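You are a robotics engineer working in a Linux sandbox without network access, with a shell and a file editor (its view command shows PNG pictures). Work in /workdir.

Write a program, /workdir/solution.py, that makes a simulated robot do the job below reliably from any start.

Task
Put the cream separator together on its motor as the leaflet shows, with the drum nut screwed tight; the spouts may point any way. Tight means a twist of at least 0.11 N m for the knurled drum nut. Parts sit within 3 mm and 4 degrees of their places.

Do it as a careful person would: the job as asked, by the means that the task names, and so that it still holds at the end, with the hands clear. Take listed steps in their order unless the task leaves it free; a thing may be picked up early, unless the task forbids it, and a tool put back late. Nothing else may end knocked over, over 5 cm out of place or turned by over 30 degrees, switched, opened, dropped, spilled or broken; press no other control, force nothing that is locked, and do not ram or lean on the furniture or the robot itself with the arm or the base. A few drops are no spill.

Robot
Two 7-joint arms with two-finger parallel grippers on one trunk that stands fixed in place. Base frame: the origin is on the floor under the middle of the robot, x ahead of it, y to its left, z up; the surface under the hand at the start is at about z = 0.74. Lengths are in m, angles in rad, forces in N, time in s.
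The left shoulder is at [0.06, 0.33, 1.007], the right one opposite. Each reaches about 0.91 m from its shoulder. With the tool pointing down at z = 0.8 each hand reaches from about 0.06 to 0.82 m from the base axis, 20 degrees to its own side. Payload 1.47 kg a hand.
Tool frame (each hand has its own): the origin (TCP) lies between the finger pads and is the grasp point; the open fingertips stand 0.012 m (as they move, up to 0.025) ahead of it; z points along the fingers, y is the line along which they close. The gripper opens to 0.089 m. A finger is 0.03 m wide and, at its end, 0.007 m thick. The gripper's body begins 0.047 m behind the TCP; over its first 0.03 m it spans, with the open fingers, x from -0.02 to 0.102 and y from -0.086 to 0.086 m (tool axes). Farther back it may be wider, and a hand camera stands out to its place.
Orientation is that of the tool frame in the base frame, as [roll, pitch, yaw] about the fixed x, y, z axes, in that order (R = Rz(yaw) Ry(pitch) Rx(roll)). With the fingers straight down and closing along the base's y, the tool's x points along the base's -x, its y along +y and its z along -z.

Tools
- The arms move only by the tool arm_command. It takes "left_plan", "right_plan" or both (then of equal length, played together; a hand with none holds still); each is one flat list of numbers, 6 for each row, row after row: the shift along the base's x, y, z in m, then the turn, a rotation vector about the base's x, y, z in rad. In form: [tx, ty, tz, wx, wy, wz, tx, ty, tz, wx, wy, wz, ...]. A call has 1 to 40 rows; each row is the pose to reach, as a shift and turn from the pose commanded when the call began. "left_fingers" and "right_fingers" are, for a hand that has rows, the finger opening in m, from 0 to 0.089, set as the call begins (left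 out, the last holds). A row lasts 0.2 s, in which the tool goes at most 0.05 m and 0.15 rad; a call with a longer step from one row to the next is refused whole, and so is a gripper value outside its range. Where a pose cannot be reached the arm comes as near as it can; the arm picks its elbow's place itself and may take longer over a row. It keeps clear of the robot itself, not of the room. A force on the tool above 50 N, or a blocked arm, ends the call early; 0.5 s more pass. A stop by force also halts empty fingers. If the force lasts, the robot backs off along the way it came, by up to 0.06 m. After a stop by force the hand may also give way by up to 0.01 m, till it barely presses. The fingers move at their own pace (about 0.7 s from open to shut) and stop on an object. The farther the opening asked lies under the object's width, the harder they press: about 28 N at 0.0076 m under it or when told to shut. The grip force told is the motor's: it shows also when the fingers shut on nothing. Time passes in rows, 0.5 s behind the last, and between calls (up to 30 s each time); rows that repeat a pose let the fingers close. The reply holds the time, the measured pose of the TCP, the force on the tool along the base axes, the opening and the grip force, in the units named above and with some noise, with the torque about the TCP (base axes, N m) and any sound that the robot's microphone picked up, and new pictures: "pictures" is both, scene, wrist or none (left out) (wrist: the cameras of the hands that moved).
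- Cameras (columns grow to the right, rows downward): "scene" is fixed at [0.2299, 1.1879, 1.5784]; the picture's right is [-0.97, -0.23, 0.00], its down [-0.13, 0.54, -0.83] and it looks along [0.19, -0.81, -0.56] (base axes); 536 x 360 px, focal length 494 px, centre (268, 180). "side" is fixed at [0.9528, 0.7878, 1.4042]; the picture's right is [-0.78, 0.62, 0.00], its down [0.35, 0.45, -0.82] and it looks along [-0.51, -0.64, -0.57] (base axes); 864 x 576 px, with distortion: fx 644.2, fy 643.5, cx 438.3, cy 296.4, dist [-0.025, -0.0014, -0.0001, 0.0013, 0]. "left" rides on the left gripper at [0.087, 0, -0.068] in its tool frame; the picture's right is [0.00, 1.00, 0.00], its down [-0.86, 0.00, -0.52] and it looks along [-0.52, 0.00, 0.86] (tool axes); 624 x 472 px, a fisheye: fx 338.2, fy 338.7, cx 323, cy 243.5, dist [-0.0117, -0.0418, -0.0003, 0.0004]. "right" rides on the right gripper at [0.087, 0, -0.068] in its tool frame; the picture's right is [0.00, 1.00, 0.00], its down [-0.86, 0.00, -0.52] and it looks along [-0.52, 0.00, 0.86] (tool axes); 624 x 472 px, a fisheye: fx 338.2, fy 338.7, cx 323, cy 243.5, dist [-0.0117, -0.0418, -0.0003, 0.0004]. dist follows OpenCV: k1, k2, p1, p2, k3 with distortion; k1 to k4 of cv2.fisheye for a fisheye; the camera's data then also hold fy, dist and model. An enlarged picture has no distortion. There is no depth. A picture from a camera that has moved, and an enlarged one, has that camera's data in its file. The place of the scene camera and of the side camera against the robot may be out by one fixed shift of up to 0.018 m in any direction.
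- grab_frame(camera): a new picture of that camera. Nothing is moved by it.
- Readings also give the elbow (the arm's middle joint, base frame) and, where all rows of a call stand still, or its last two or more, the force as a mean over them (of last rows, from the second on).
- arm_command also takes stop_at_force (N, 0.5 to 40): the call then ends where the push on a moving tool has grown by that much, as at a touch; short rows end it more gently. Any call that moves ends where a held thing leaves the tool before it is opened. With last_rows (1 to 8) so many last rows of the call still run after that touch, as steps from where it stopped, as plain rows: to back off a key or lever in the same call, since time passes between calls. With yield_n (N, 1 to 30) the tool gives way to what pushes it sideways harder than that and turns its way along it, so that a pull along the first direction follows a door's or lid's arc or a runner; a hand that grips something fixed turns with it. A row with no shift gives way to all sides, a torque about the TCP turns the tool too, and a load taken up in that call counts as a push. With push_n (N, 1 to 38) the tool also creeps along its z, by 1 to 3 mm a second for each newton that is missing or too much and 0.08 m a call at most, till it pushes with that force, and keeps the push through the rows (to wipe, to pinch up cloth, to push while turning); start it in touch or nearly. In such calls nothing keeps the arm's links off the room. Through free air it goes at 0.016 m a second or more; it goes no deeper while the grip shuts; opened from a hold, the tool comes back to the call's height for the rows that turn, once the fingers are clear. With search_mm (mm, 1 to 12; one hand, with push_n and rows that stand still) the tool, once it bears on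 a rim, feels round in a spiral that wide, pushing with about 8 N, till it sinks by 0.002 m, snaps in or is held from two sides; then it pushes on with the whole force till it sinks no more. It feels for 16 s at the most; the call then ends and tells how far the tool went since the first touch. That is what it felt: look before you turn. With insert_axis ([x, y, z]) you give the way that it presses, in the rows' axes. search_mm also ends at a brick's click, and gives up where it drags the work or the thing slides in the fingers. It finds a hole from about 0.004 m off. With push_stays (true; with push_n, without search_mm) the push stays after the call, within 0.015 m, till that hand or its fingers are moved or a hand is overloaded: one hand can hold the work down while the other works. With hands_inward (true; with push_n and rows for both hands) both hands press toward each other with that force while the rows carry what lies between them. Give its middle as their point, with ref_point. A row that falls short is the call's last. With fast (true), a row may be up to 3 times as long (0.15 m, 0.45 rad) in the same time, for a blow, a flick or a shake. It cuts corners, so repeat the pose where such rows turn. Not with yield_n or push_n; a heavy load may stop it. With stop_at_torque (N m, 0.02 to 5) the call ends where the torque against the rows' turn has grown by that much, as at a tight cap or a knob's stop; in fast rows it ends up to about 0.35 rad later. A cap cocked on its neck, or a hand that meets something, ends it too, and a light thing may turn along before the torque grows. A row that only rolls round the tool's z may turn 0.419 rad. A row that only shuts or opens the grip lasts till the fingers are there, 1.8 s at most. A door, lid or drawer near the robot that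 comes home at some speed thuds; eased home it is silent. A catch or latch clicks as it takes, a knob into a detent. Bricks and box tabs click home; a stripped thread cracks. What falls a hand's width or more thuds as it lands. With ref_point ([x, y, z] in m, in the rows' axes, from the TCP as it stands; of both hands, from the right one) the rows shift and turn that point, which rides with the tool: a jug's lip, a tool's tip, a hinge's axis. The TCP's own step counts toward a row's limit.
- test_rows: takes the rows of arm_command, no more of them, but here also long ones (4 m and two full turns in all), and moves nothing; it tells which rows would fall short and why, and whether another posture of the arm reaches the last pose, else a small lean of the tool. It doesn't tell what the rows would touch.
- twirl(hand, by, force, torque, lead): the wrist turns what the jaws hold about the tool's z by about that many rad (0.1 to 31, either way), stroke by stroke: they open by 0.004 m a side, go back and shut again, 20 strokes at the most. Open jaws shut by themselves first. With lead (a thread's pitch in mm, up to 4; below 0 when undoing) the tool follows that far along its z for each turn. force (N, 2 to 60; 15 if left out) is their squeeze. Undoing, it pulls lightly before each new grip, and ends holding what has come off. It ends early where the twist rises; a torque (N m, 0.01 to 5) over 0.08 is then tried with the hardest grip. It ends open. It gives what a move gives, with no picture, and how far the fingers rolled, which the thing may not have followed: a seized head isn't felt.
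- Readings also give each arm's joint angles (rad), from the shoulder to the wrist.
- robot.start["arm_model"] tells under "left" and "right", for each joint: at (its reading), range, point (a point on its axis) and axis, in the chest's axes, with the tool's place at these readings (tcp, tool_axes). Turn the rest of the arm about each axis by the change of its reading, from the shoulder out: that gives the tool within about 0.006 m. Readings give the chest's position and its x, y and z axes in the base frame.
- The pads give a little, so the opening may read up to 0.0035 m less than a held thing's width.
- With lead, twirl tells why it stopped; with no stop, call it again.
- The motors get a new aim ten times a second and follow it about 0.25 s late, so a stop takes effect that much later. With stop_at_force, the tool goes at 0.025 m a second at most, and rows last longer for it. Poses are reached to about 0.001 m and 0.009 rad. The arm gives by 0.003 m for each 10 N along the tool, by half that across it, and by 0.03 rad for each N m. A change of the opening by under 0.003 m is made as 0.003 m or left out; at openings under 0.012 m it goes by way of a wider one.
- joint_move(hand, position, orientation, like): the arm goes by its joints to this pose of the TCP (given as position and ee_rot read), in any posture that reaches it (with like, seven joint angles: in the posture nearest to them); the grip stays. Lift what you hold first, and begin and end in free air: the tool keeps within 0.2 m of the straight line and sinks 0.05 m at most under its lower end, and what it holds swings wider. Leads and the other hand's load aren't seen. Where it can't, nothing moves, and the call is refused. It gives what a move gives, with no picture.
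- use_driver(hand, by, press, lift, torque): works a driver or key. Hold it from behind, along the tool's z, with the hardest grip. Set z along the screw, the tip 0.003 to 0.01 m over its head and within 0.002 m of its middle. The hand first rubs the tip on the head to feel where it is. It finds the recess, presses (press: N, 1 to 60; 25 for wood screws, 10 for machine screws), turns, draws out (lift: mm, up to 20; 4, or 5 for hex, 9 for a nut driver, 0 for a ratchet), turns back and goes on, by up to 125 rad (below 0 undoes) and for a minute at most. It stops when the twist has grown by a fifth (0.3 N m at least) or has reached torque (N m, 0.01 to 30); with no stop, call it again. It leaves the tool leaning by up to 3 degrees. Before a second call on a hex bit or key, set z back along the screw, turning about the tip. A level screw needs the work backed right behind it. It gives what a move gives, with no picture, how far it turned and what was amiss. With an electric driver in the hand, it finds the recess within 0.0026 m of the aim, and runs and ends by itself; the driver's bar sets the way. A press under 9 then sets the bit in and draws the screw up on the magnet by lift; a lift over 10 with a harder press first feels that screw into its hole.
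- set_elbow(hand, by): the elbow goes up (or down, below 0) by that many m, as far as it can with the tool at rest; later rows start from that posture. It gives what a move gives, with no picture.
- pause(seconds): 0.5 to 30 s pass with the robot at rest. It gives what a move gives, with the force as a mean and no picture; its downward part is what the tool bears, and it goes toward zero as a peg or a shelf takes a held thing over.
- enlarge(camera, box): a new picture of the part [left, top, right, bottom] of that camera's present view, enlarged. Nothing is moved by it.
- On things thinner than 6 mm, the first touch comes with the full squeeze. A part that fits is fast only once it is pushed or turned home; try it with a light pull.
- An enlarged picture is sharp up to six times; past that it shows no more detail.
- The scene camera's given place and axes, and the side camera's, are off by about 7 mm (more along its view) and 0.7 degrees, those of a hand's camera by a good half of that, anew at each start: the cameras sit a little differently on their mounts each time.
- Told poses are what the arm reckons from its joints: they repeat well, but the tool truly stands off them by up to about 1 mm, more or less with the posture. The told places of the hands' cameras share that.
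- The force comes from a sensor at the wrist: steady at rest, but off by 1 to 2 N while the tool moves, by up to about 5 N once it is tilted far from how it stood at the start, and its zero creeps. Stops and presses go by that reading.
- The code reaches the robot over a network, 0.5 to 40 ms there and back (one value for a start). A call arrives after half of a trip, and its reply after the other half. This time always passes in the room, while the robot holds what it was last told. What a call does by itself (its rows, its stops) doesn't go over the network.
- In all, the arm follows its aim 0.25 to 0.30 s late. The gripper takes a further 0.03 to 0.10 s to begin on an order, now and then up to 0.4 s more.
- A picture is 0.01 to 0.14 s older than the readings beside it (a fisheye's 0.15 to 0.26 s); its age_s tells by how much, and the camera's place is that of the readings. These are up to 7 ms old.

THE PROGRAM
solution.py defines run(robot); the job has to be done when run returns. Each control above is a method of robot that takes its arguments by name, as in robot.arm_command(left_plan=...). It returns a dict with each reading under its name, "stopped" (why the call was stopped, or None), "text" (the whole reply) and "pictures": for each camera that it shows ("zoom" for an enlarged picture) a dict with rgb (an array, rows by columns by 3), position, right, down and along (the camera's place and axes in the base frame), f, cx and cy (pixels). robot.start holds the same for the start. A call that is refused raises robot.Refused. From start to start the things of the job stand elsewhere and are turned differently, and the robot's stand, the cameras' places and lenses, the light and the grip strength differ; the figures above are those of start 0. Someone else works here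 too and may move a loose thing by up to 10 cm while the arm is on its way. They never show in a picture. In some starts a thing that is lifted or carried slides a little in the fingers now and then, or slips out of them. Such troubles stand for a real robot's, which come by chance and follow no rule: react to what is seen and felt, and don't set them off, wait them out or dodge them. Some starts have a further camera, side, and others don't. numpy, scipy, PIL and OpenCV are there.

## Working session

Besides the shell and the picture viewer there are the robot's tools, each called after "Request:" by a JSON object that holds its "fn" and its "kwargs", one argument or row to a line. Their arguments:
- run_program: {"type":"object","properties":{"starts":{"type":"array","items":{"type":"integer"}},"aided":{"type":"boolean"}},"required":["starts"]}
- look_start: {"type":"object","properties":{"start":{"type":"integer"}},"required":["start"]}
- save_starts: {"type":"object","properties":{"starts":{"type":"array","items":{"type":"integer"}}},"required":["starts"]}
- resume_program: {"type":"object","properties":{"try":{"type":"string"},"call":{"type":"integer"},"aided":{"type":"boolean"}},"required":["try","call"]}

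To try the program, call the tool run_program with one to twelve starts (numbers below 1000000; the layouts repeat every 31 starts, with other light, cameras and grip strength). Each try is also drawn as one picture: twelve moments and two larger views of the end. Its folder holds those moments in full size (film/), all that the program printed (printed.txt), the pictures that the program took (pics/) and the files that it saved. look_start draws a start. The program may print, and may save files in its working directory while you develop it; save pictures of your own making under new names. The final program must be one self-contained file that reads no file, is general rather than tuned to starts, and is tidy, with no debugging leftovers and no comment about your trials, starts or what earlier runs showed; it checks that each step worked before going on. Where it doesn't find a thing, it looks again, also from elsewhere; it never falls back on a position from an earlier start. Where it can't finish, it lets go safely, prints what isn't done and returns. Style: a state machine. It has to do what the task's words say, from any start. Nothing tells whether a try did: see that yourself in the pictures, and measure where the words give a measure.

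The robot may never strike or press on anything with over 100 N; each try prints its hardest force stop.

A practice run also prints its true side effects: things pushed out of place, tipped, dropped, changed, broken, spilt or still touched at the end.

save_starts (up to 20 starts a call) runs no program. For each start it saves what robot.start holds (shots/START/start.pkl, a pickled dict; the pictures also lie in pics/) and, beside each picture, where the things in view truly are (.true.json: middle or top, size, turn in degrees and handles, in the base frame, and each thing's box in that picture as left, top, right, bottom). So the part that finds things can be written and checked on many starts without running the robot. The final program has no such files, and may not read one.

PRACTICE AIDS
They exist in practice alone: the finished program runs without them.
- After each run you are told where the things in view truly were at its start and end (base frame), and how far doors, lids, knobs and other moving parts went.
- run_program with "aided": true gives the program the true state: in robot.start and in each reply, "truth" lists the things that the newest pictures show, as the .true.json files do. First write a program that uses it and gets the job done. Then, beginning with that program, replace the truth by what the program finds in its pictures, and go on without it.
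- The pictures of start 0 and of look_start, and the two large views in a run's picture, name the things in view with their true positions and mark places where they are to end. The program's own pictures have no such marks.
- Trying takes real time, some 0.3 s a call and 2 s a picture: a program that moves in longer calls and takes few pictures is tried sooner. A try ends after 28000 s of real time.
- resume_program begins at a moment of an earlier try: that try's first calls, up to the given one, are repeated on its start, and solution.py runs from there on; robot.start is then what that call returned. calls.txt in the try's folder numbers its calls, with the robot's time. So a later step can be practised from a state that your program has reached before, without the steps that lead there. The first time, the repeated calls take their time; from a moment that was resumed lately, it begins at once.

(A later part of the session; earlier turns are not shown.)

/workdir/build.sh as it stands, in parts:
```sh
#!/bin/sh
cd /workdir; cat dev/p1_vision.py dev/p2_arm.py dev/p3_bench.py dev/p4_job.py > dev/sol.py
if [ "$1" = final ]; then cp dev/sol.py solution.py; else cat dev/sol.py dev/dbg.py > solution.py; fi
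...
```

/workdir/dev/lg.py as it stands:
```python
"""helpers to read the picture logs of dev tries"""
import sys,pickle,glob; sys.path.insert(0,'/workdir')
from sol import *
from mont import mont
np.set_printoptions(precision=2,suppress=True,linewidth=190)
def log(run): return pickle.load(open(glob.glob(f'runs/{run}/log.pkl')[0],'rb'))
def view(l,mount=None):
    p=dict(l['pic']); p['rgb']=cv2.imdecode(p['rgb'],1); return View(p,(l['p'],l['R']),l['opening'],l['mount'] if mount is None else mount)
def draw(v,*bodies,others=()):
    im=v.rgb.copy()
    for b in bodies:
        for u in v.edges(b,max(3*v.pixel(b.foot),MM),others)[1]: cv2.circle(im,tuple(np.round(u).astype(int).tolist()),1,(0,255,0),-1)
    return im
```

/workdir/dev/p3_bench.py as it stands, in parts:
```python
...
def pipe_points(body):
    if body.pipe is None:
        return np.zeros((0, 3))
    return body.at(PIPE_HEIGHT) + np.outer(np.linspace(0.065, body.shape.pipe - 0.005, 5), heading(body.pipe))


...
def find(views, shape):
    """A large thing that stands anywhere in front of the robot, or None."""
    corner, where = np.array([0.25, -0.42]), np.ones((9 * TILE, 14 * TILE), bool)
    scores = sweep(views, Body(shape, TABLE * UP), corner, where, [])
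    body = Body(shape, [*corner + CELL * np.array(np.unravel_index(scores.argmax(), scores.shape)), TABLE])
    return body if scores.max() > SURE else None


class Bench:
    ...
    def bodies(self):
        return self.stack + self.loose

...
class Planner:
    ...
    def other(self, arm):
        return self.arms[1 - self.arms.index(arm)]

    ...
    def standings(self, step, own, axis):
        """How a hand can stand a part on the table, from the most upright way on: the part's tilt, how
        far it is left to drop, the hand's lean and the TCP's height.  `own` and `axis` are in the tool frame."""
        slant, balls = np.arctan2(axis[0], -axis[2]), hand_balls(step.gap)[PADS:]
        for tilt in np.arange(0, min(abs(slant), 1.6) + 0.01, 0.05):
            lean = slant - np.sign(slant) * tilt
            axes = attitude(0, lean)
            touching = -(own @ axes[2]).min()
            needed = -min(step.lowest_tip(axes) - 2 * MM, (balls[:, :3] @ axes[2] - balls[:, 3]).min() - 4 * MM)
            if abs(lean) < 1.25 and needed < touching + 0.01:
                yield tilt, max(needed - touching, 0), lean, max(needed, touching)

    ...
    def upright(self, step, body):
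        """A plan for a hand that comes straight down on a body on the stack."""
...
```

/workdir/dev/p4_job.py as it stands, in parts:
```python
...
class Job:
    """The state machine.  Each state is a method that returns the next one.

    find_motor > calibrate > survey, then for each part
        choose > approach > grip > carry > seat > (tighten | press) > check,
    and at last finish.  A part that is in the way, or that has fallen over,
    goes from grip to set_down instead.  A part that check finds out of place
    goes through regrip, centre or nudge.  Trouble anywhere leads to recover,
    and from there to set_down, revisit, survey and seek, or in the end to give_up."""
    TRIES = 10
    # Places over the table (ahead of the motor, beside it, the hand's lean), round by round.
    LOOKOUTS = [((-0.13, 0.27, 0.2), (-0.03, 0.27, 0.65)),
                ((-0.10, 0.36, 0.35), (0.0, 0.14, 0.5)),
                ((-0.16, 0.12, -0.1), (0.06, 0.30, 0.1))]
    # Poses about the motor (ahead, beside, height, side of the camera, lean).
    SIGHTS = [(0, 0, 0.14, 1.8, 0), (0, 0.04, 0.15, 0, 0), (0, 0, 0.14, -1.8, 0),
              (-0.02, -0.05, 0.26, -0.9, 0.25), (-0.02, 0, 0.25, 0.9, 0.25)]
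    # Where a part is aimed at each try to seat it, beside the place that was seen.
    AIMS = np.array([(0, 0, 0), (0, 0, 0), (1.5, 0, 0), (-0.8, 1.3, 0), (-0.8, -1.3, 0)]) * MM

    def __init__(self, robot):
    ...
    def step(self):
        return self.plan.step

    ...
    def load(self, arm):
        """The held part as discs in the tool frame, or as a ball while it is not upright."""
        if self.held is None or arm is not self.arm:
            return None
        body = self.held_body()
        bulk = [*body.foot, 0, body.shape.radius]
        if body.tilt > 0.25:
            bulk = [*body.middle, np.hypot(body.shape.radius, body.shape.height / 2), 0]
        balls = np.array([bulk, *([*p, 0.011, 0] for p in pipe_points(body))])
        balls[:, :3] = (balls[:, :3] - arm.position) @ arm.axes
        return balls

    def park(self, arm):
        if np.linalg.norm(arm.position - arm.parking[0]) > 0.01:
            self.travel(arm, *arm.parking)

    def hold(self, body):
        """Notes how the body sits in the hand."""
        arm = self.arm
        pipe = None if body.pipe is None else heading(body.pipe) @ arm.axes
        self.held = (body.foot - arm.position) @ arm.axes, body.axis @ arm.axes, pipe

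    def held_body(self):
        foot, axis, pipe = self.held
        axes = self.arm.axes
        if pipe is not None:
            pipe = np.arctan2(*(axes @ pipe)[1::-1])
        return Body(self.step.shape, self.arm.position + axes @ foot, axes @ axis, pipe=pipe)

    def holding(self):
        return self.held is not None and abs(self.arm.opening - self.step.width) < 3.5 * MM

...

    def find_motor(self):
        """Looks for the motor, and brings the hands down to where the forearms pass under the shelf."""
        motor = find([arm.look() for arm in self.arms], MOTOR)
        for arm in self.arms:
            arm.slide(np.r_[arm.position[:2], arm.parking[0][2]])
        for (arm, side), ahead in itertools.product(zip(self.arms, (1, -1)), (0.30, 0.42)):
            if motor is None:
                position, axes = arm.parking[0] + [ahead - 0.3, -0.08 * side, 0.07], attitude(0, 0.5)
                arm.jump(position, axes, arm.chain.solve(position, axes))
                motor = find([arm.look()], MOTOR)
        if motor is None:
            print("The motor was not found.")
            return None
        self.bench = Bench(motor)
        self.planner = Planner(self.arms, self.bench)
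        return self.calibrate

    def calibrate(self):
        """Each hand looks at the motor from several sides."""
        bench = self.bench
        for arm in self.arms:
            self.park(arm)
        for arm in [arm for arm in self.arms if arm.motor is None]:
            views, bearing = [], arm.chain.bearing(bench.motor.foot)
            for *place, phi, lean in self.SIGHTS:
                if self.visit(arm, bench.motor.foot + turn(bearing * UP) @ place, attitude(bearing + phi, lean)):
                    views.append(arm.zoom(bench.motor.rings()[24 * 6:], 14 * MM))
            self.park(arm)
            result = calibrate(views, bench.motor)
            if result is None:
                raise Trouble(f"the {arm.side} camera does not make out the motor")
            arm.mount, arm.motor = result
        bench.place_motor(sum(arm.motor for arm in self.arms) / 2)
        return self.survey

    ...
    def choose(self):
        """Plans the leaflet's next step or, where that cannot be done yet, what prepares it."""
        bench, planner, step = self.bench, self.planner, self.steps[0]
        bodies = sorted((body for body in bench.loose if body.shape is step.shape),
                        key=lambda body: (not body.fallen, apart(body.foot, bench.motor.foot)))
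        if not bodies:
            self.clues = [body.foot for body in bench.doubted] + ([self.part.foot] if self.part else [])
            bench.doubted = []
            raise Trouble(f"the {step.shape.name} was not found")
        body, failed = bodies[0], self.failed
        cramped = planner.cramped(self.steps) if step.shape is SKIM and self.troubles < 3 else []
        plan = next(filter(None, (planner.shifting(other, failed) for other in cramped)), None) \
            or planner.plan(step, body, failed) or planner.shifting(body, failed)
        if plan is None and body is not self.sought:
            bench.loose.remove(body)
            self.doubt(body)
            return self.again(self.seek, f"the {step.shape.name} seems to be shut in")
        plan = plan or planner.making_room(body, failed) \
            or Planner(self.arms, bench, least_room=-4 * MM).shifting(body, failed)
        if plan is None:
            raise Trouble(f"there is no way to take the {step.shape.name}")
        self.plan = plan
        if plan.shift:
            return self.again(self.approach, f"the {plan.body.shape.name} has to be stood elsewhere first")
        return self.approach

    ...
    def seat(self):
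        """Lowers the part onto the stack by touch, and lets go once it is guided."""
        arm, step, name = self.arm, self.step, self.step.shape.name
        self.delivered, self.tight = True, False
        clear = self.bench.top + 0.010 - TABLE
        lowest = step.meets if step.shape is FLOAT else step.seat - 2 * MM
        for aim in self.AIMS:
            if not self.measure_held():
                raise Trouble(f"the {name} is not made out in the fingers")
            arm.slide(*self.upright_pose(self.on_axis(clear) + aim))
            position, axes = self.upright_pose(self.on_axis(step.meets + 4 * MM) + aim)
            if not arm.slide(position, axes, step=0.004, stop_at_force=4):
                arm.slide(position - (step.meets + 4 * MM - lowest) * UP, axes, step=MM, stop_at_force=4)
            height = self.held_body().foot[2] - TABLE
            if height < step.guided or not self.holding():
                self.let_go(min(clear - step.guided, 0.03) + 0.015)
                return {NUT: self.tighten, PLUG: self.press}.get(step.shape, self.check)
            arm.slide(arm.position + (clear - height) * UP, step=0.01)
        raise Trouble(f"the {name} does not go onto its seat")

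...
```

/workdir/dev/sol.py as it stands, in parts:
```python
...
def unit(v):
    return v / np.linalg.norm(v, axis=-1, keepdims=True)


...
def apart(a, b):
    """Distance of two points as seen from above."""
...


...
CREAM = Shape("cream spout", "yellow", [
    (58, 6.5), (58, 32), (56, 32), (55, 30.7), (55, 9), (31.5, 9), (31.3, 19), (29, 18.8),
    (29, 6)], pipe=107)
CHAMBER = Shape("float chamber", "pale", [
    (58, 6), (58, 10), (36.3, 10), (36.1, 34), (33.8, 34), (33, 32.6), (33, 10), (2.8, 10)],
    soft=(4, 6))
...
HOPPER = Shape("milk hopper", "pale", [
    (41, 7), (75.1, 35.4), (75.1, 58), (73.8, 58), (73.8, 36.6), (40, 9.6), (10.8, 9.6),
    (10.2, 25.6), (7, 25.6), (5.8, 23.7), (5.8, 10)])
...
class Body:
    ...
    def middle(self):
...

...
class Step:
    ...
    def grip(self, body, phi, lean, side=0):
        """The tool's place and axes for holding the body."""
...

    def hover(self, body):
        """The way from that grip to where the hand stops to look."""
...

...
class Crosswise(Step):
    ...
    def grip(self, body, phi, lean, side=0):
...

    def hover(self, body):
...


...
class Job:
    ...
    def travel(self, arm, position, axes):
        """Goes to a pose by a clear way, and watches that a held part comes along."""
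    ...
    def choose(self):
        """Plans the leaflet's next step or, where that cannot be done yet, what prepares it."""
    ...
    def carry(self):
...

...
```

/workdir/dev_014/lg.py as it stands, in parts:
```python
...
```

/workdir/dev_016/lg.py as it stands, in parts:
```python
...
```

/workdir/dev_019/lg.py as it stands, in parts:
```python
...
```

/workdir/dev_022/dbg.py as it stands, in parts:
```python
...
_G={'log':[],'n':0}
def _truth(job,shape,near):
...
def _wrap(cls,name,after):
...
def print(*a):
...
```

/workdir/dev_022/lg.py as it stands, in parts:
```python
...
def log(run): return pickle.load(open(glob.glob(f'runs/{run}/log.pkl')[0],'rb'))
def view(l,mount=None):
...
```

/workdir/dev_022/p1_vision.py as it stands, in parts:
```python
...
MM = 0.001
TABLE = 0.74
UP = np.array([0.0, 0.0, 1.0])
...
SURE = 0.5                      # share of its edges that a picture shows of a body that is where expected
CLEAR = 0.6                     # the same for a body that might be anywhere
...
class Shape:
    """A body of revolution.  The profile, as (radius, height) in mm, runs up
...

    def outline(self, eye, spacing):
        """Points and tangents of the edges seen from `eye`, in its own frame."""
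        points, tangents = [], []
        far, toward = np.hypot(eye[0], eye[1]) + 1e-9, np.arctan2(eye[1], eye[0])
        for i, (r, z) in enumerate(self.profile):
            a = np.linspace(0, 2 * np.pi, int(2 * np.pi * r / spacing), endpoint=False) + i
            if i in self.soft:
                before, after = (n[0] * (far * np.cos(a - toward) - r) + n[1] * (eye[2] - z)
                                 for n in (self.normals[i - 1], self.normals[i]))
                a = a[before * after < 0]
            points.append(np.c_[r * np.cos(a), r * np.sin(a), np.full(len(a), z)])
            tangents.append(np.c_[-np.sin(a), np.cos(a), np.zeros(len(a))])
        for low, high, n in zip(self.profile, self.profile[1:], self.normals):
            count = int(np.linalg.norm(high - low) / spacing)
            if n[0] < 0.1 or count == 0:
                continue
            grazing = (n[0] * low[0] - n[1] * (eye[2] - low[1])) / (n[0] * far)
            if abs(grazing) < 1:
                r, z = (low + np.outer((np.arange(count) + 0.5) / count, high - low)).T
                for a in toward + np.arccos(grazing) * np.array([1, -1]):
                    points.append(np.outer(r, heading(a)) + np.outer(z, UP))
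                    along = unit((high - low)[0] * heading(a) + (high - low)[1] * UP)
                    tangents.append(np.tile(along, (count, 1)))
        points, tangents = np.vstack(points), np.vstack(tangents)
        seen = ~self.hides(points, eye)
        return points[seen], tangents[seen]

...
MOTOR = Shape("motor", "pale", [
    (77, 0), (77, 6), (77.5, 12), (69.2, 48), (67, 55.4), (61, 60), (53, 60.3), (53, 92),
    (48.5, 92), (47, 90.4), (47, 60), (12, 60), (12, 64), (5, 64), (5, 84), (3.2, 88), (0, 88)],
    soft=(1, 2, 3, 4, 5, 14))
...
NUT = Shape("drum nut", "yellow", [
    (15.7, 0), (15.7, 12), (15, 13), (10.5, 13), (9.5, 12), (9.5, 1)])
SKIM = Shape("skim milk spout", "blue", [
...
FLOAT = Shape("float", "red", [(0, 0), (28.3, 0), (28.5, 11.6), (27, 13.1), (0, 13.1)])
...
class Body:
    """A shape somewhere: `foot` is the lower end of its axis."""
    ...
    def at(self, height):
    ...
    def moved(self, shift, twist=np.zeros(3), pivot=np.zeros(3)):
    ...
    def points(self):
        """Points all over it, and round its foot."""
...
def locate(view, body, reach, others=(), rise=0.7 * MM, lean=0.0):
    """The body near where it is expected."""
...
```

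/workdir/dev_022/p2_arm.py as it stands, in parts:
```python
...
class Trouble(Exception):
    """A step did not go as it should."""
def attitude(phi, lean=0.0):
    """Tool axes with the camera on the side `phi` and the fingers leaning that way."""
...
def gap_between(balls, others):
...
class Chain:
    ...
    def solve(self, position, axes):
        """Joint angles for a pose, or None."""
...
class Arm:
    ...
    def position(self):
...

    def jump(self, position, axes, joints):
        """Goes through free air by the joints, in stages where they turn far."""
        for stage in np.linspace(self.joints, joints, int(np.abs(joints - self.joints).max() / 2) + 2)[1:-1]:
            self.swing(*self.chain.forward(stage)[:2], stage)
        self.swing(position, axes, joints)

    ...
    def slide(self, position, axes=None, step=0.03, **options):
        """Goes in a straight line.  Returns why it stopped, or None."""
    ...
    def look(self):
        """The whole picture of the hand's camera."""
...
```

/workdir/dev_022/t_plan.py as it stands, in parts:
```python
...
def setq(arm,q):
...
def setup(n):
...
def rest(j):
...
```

View /workdir/pics/nut.png

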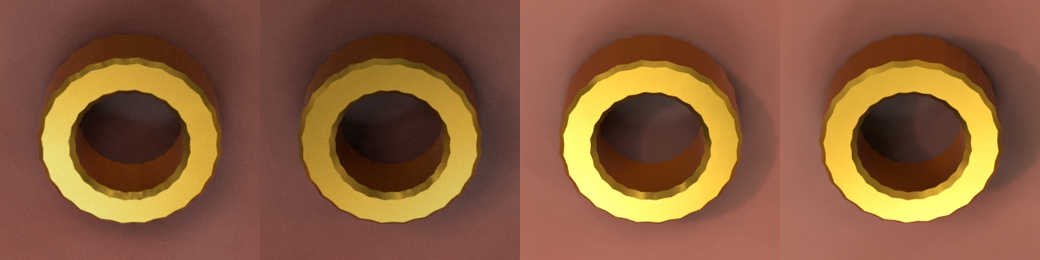

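```bash
cd /workdir; export OMP_NUM_THREADS=1; python3 - <<'E'
def sub(p,old,new):
    s=open(p).read(); assert s.count(old)==1,(p,old,s.count(old)); open(p,'w').write(s.replace(old,new))
V,A,B,J='dev/p1_vision.py','dev/p2_arm.py','dev/p3_bench.py','dev/p4_job.py'
sub(V,"""    (15.7, 0), (15.7, 12), (15, 13), (10.5, 13), (9.5, 12), (9.5, 1)])""",
"""    (10.5, 0), (15, 0), (15.7, 1), (15.7, 12), (15, 13), (10.5, 13), (9.5, 12), (9.5, 1), (10.5, 0)])""")
sub(V,"""    def outline(self, eye, spacing):
        frame = self.frame""","""    def overturn(self):
        \"\"\"Swaps its two ends.\"\"\"
        self.foot, self.axis = self.at(self.shape.height), -self.axis

    def outline(self, eye, spacing):
        frame = self.frame""")
sub(B,"return body if scores.max() > SURE else None","return body if scores.max() > CLEAR else None")
sub(B,"for tilt in np.arange(0, min(abs(slant), 1.6) + 0.01, 0.05):","for tilt in [*np.arange(0, min(abs(slant), 1.6) + 0.01, 0.05), np.pi]:")
sub(J,'''        """The held part as discs in the tool frame, or as a ball while it is not upright."""''','''        """The held part in the tool frame: as a disc, or as small balls while it is not upright."""''')
sub(J,"""        bulk = [*body.foot, 0, body.shape.radius]
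        if body.tilt > 0.25:
            bulk = [*body.middle, np.hypot(body.shape.radius, body.shape.height / 2), 0]
        balls = np.array([bulk, *([*p, 0.011, 0] for p in pipe_points(body))])
""","""        bulk = [[*body.foot, 0, body.shape.radius]]
        if body.tilt > 0.25:
            bulk = [[*point, 5 * MM, 0] for point in body.points()[::5]]
        balls = np.array(bulk + [[*point, 0.011, 0] for point in pipe_points(body)])
""")
s=open(J).read(); a=s.index('    def find_motor(self):'); b=s.index('        if motor is None:\n            print("The motor')
s=s[:a]+'''    def find_motor(self):
        """Looks for the motor, from more places while it is not made out.  The hands first come down to
        where the forearms pass under the shelf, and the elbows come in from the wall."""
        views = [arm.look() for arm in self.arms]
        for arm in self.arms:
            arm.slide(np.r_[arm.position[:2], arm.parking[0][2]])
        for arm in self.arms:
            arm.go(arm.position, attitude(0))
        motor = find(views, MOTOR)
        for (ahead, inward), (arm, side) in itertools.product(self.FIRST_LOOKS, zip(self.arms, (1, -1))):
            if motor is None:
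                arm.go(arm.parking[0] + [ahead, -side * inward, 0.04], attitude(0, 0.5))
                views.append(arm.look())
                motor = find(views, MOTOR)
'''+s[b:]
open(J,'w').write(s)
sub(J,"""    TRIES = 10
""","""    TRIES = 10
    # Places from which to look for the motor (ahead of the hand's parking place, inward from it).
    FIRST_LOOKS = [(0.06, 0.13), (0.14, 0.03)]
""")
sub(J,"""            if result is None:
                raise Trouble""","""            if result is None:
                if self.planner.other(arm).motor is None:
                    self.bench = None
                raise Trouble""")
sub(J,"""        for arm in self.arms:
            self.park(arm)
        return None
""","""        for arm in self.arms if self.planner else ():
            self.park(arm)
        return None
""")
sub(A,'''    def jump(self, position, axes, joints):''','''    def go(self, position, axes):
        """Goes to a pose that is high over all that may stand on the table."""
        joints = self.chain.solve(position, axes)
        if joints is not None:
            self.jump(position, axes, joints)

    def jump(self, position, axes, joints):''')
sub(J,"""        body, failed = bodies[0], self.failed
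""","""        body, failed = bodies[0], self.failed
        if step.shape is NUT and self.part and body.axis @ self.part.axis < 0:
            body.overturn()     # its two ends look alike, so it is taken to lie as it was left
""")
sub(J,"""        lowest = step.meets if step.shape is FLOAT else step.seat - 2 * MM
""","""        lowest = {FLOAT: step.meets, NUT: step.seat - 5 * MM}.get(step.shape, step.seat - 2 * MM)
""")
sub(J,"""            height = self.held_body().foot[2] - TABLE
            if height < step.guided""","""            body = self.held_body()
            height = body.foot[2] - TABLE
            if step.shape is NUT and height < lowest + 1.5 * MM and self.holding():
                body.overturn()
                self.hold(body)
                raise Trouble("the nut slides past the thread, so it is upside down")
            if height < step.guided""")
E
./build.sh; cat > dev/t_nut.py <<'E'
import os,glob,sys; sys.path.insert(0,'/workdir/dev'); os.chdir('/workdir')
from lg import *
OLD=Shape("drum nut","yellow",[(15.7,0),(15.7,12),(15,13),(10.5,13),(9.5,12),(9.5,1)])
R={}
for run in sorted(glob.glob('runs/021_*')):
    for l in log(run[5:]):
        if l['state'] in(('approach','drum nut'),('grip','drum nut'),('seat','drum nut'),('check','drum nut')) and l['pic'].get('model')!='fisheye':
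            t=[t for t in l['truth'] if 'nut' in t['name']][0]; v=view(l); c=np.array(t['centre'])-6.5*MM*UP
            f,g=[locate(v,Body(s,c),4*MM,rise=3*MM,lean=0.02) for s in(OLD,NUT)]
            o=g.moved(np.zeros(3)); o.overturn(); o=locate(v,o,3*MM,rise=2*MM,lean=0.02)
            R.setdefault(l['state'][0],[]).append([f.score,g.score,o.score,*(g.foot-f.foot)*1e3])
for k,r in R.items(): print(k,len(r),'mean',np.mean(r,0),'min',np.min(r,0),'max',np.max(r,0)[3:])
E
python3 dev/t_nut.py; cat > /tmp/fl.py <<'E'
import sys,glob; sys.path.insert(0,'/workdir/dev')
from t_plan import *
j=Job(R(0))
for F in ([0.635,0.125,TABLE],[0.585,0.125,TABLE]):
  for (ah,inw) in j.FIRST_LOOKS:
    a=j.arms[1]; q=a.chain.solve(a.parking[0]+[ah,inw,0.04],attitude(0,0.5)); b=a.chain.balls(q,0.089); l=j.arms[0]; ql=l.chain.solve(l.parking[0]+[ah,-inw,0.04],attitude(0,0.5))
    print(F[:2],ah,q.round(2),'shelf %.0f'%(1e3*(np.linalg.norm(np.maximum((b[:,:3]-F-[-0.496,-0.41,0.6775])*[1,1,-1],0),axis=1)-b[:,3]).min()),'front %.3f'%(b[:,0]+b[:,3]).max(),'gap to hand at y=-0.05 %.3f'%gap_between(l.chain.balls(ql,0.089),a.chain.balls(a.chain.solve(np.array([0.39,-0.05,0.957]),attitude(0)),0.089)))
E
python3 /tmp/fl.py
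```

```text
approach 11 mean [ 0.84  0.85  0.85  0.35 -0.05  0.55] min [ 0.73  0.74  0.74  0.17 -0.19  0.28] max [0.44 0.09 0.64]
grip 11 mean [ 0.78  0.8   0.8   0.5  -0.06  0.41] min [ 0.67  0.7   0.71  0.28 -0.36  0.24] max [0.92 0.15 0.58]
seat 10 mean [ 0.75  0.8   0.8   0.68 -0.2   0.58] min [ 0.68  0.73  0.72  0.39 -0.33  0.36] max [ 1.39 -0.07  0.74]
check 10 mean [ 0.77  0.79  0.8  -0.16 -0.09  0.72] min [ 0.71  0.71  0.72 -0.84 -0.54  0.39] max [0.63 0.56 0.94]
[0.635, 0.125] 0.06 [ 0.42 -0.64  0.    2.69 -0.33  0.66  0.64] shelf 59 front 0.486 gap to hand at y=-0.05 0.082
[0.635, 0.125] 0.14 [ 0.08 -0.43  0.    2.57 -0.08  0.51  0.13] shelf 46 front 0.566 gap to hand at y=-0.05 0.196
[0.585, 0.125] 0.06 [ 0.42 -0.64  0.    2.69 -0.33  0.66  0.64] shelf 59 front 0.486 gap to hand at y=-0.05 0.082
[0.585, 0.125] 0.14 [ 0.08 -0.43  0.    2.57 -0.08  0.51  0.13] shelf 46 front 0.566 gap to hand at y=-0.05 0.196
```

```bash
cd /workdir; export OMP_NUM_THREADS=1; cat > dev/t_nut.py <<'E'
import os,glob,sys; sys.path.insert(0,'/workdir/dev'); os.chdir('/workdir')
from lg import *
def sym(R,c,r=9.5): return Shape("drum nut","yellow",[(r+1,0),(R-c,0),(R,1),(R,12),(R-c,13),(r+1,13),(r,12),(r,1),(r+1,0)])
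S=[Shape("drum nut","yellow",[(15.7,0),(15.7,12),(15,13),(10.5,13),(9.5,12),(9.5,1)]),NUT,sym(15.9,0.9),sym(15.8,0.7,9.6)]
R={}
for run in sorted(glob.glob('runs/021_*')):
    for l in log(run[5:]):
        if l['state'] in(('approach','drum nut'),('grip','drum nut'),('seat','drum nut'),('check','drum nut')) and l['pic'].get('model')!='fisheye':
            t=[t for t in l['truth'] if 'nut' in t['name']][0]; v=view(l); c=np.array(t['centre'])-6.5*MM*UP; c[2]=t['foot_top_z'][0]
            for k,s in enumerate(S):
                f=locate(v,Body(s,c),4*MM,rise=3*MM,lean=0.02); R.setdefault((l['state'][0],k),[]).append([f.score,*(f.foot-c)*1e3])
for k,r in sorted(R.items()): print(k,'mean',np.mean(r,0),'sd',np.std(r,0))
E
python3 dev/t_nut.py
```

```text
('approach', 0) mean [ 0.84 -0.18 -0.01 -0.12] sd [0.05 0.5  1.2  0.18]
('approach', 1) mean [ 0.85  0.19 -0.05  0.45] sd [0.05 0.55 1.24 0.18]
('approach', 2) mean [ 0.85 -0.32  0.01 -0.42] sd [0.05 0.54 1.18 0.25]
('approach', 3) mean [ 0.84 -0.31  0.02 -0.65] sd [0.05 0.52 1.19 0.22]
('check', 0) mean [ 0.78 -0.02  0.13 -0.14] sd [0.03 0.99 1.01 0.35]
('check', 1) mean [ 0.79 -0.09  0.05  0.59] sd [0.03 1.14 0.88 0.31]
('check', 2) mean [ 0.8  -0.09  0.09 -0.19] sd [0.03 0.97 0.97 0.13]
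('check', 3) mean [ 0.78 -0.03  0.09 -0.26] sd [0.04 1.01 0.94 0.3 ]
('grip', 0) mean [ 0.78  0.05  0.04 -0.01] sd [0.04 0.55 1.15 0.14]
('grip', 1) mean [ 0.8   0.56 -0.03  0.42] sd [0.04 0.57 1.22 0.19]
('grip', 2) mean [0.8  0.07 0.04 0.02] sd [0.04 0.56 1.14 0.18]
('grip', 3) mean [0.78 0.17 0.01 0.  ] sd [0.04 0.54 1.19 0.18]
('seat', 0) mean [ 0.75 -0.27  0.07 -0.14] sd [0.03 0.76 1.26 0.33]
('seat', 1) mean [ 0.8   0.39 -0.12  0.43] sd [0.03 0.71 1.29 0.3 ]
('seat', 2) mean [ 0.8  -0.04 -0.    0.05] sd [0.03 0.75 1.27 0.34]
('seat', 3) mean [ 0.78  0.02 -0.02  0.04] sd [0.04 0.76 1.27 0.33]
```

```bash
cd /workdir; export OMP_NUM_THREADS=1; sed -i 's/(10.5, 0), (15, 0), (15.7, 1), (15.7, 12), (15, 13)/(10.5, 0), (15, 0), (15.9, 1), (15.9, 12), (15, 13)/' dev/p1_vision.py; ./build.sh; cat > dev/t_tilt.py <<'E'
"""offline: tilted big parts beside the motor, and an inverted nut"""
import sys; sys.path.insert(0,'/workdir/dev')
from t_plan import *
import sol; sol.print=lambda *a:None
def upto(n,shape):
    j=setup(n); B=j.bench; f=B.motor.foot
    while j.steps[0].shape is not shape:
        st=j.steps.pop(0); B.loose.remove(next(b for b in B.loose if b.shape is st.shape)); B.stack.append(Body(st.shape,f+st.home*UP,pipe=(2.5 if st.shape.pipe else None)))
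    for a in j.arms: setq(a,a.chain.solve(*a.parking))
    return j,B,f
def take(j):
    B=j.bench; j.choose(); p=j.plan; st=p.step; b=p.body; a=p.arm; j.park(j.planner.other(a)); pos,ax=st.grip(b,p.pick,p.lean,p.side); a.link.readings[a.side+'_opening']=st.gap
    j.travel(a,pos+st.hover(b),ax); B.loose.remove(b); up=np.linalg.norm(st.hover(b))*UP; setq(a,a.chain.solve(pos+up,ax)); j.hold(b.moved(up)); a.link.readings[a.side+'_opening']=st.width
    if p.shift: rest(j); return 'shift %s lean %.1f -> tilt %.0f'%(a.side,p.lean,np.degrees(j.rested.tilt))
    j.carry(); return 'carry %s lean %.1f'%(a.side,p.lean)
for n,shape,off,tilt in ((15,HOPPER,(0.018,-0.112),0.4),(0,HOPPER,(-0.05,0.12),0.4),(0,CREAM,(-0.1,0.05),0.5),(3,CHAMBER,(-0.06,-0.1),0.45)):
    j,B,f=upto(n,shape); b=next(b for b in B.loose if b.shape is shape); B.loose=[x for x in B.loose if x is b or apart(x.foot,f+[*off,0])>0.1]
    out=unit(np.r_[off,0]); b.foot=f+[*off,0.022]; b.axis=np.cos(tilt)*UP+np.sin(tilt)*out; t=time.time()
    if b.pipe is not None: b.pipe=np.arctan2(off[1],off[0])+1.5
    try: print(n,shape.name,take(j),'%.1f s'%(time.time()-t))
    except Trouble as e: print(n,shape.name,'TROUBLE',e)
for n in (0,3,11,18,24):
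    j,B,f=upto(n,NUT); t=time.time(); o=[take(j)]; b=j.held_body(); b.overturn(); j.hold(b); rest(j); j.part=j.rested; o.append('down tilt %.0f'%np.degrees(j.rested.tilt)); B.loose[-1].foot[:2]=j.rested.middle[:2]
    try: o.append(take(j))
    except Trouble as e: o.append(str(e))
    print(n,o,'%.1f s'%(time.time()-t))
E
python3 dev/t_tilt.py; cat > dev/e10.py <<'E'


# ---- experiment: take the nut for upside down once, so that it is turned over and has to be turned back
_seat0=Job.seat
def _seat(self):
    if self.step.shape is NUT and not _G.get('flipped'):
        _G['flipped']=True; self.delivered=True; b=self.held_body(); b.overturn(); self.hold(b); raise Trouble('PRETEND upside down')
    return _seat0(self)
_seat.__name__='seat'; Job.seat=_seat
_wrap(Job,'survey',lambda s,r:_G.get('flipped') and s.steps[0].shape is NUT and print('NUT',_truth(s,NUT,s.bench.motor.foot)))
E
cat dev/e10.py >> solution.py; python3 -c "import solution"
```

```text
15 milk hopper carry right lean 0.0 0.3 s
0 milk hopper carry left lean 0.0 0.2 s
0 cream spout carry left lean 0.0 0.3 s
3 float chamber carry left lean 0.0 0.2 sTraceback (most recent call last):
  File "/workdir/dev/t_tilt.py", line 24, in <module>
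    try: o.append(take(j))
                  ~~~~^^^
  File "/workdir/dev/t_tilt.py", line 13, in take
    j.travel(a,pos+st.hover(b),ax); B.loose.remove(b); up=np.linalg.norm(st.hover(b))*UP; setq(a,a.chain.solve(pos+up,ax)); j.hold(b.moved(up)); a.link.readings[a.side+'_opening']=st.width
                                    ~~~~~~~~~~~~~~^^^
ValueError: list.remove(x): x not in list
```

```bash
cd /workdir && cat build.sh && wc -l dev/p*.py && cat dev/t_tilt.py && cat dev/e10.py
```

```text
#!/bin/sh
cd /workdir; cat dev/p1_vision.py dev/p2_arm.py dev/p3_bench.py dev/p4_job.py > dev/sol.py
if [ "$1" = final ]; then cp dev/sol.py solution.py; else cat dev/sol.py dev/dbg.py > solution.py; fi
python3 -c "import solution"
  645 dev/p1_vision.py
  247 dev/p2_arm.py
  553 dev/p3_bench.py
  578 dev/p4_job.py
 2023 total
"""offline: tilted big parts beside the motor, and an inverted nut"""
import sys; sys.path.insert(0,'/workdir/dev')
from t_plan import *
import sol; sol.print=lambda *a:None
def upto(n,shape):
    j=setup(n); B=j.bench; f=B.motor.foot
    while j.steps[0].shape is not shape:
        st=j.steps.pop(0); B.loose.remove(next(b for b in B.loose if b.shape is st.shape)); B.stack.append(Body(st.shape,f+st.home*UP,pipe=(2.5 if st.shape.pipe else None)))
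    for a in j.arms: setq(a,a.chain.solve(*a.parking))
    return j,B,f
def take(j):
    B=j.bench; j.choose(); p=j.plan; st=p.step; b=p.body; a=p.arm; j.park(j.planner.other(a)); pos,ax=st.grip(b,p.pick,p.lean,p.side); a.link.readings[a.side+'_opening']=st.gap
    j.travel(a,pos+st.hover(b),ax); B.loose.remove(b); up=np.linalg.norm(st.hover(b))*UP; setq(a,a.chain.solve(pos+up,ax)); j.hold(b.moved(up)); a.link.readings[a.side+'_opening']=st.width
    if p.shift: rest(j); return 'shift %s lean %.1f -> tilt %.0f'%(a.side,p.lean,np.degrees(j.rested.tilt))
    j.carry(); return 'carry %s lean %.1f'%(a.side,p.lean)
for n,shape,off,tilt in ((15,HOPPER,(0.018,-0.112),0.4),(0,HOPPER,(-0.05,0.12),0.4),(0,CREAM,(-0.1,0.05),0.5),(3,CHAMBER,(-0.06,-0.1),0.45)):
    j,B,f=upto(n,shape); b=next(b for b in B.loose if b.shape is shape); B.loose=[x for x in B.loose if x is b or apart(x.foot,f+[*off,0])>0.1]
    out=unit(np.r_[off,0]); b.foot=f+[*off,0.022]; b.axis=np.cos(tilt)*UP+np.sin(tilt)*out; t=time.time()
    if b.pipe is not None: b.pipe=np.arctan2(off[1],off[0])+1.5
    try: print(n,shape.name,take(j),'%.1f s'%(time.time()-t))
    except Trouble as e: print(n,shape.name,'TROUBLE',e)
for n in (0,3,11,18,24):
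    j,B,f=upto(n,NUT); t=time.time(); o=[take(j)]; b=j.held_body(); b.overturn(); j.hold(b); rest(j); j.part=j.rested; o.append('down tilt %.0f'%np.degrees(j.rested.tilt)); B.loose[-1].foot[:2]=j.rested.middle[:2]
    try: o.append(take(j))
    except Trouble as e: o.append(str(e))
    print(n,o,'%.1f s'%(time.time()-t))


# ---- experiment: take the nut for upside down once, so that it is turned over and has to be turned back
_seat0=Job.seat
def _seat(self):
    if self.step.shape is NUT and not _G.get('flipped'):
        _G['flipped']=True; self.delivered=True; b=self.held_body(); b.overturn(); self.hold(b); raise Trouble('PRETEND upside down')
    return _seat0(self)
_seat.__name__='seat'; Job.seat=_seat
_wrap(Job,'survey',lambda s,r:_G.get('flipped') and s.steps[0].shape is NUT and print('NUT',_truth(s,NUT,s.bench.motor.foot)))
```

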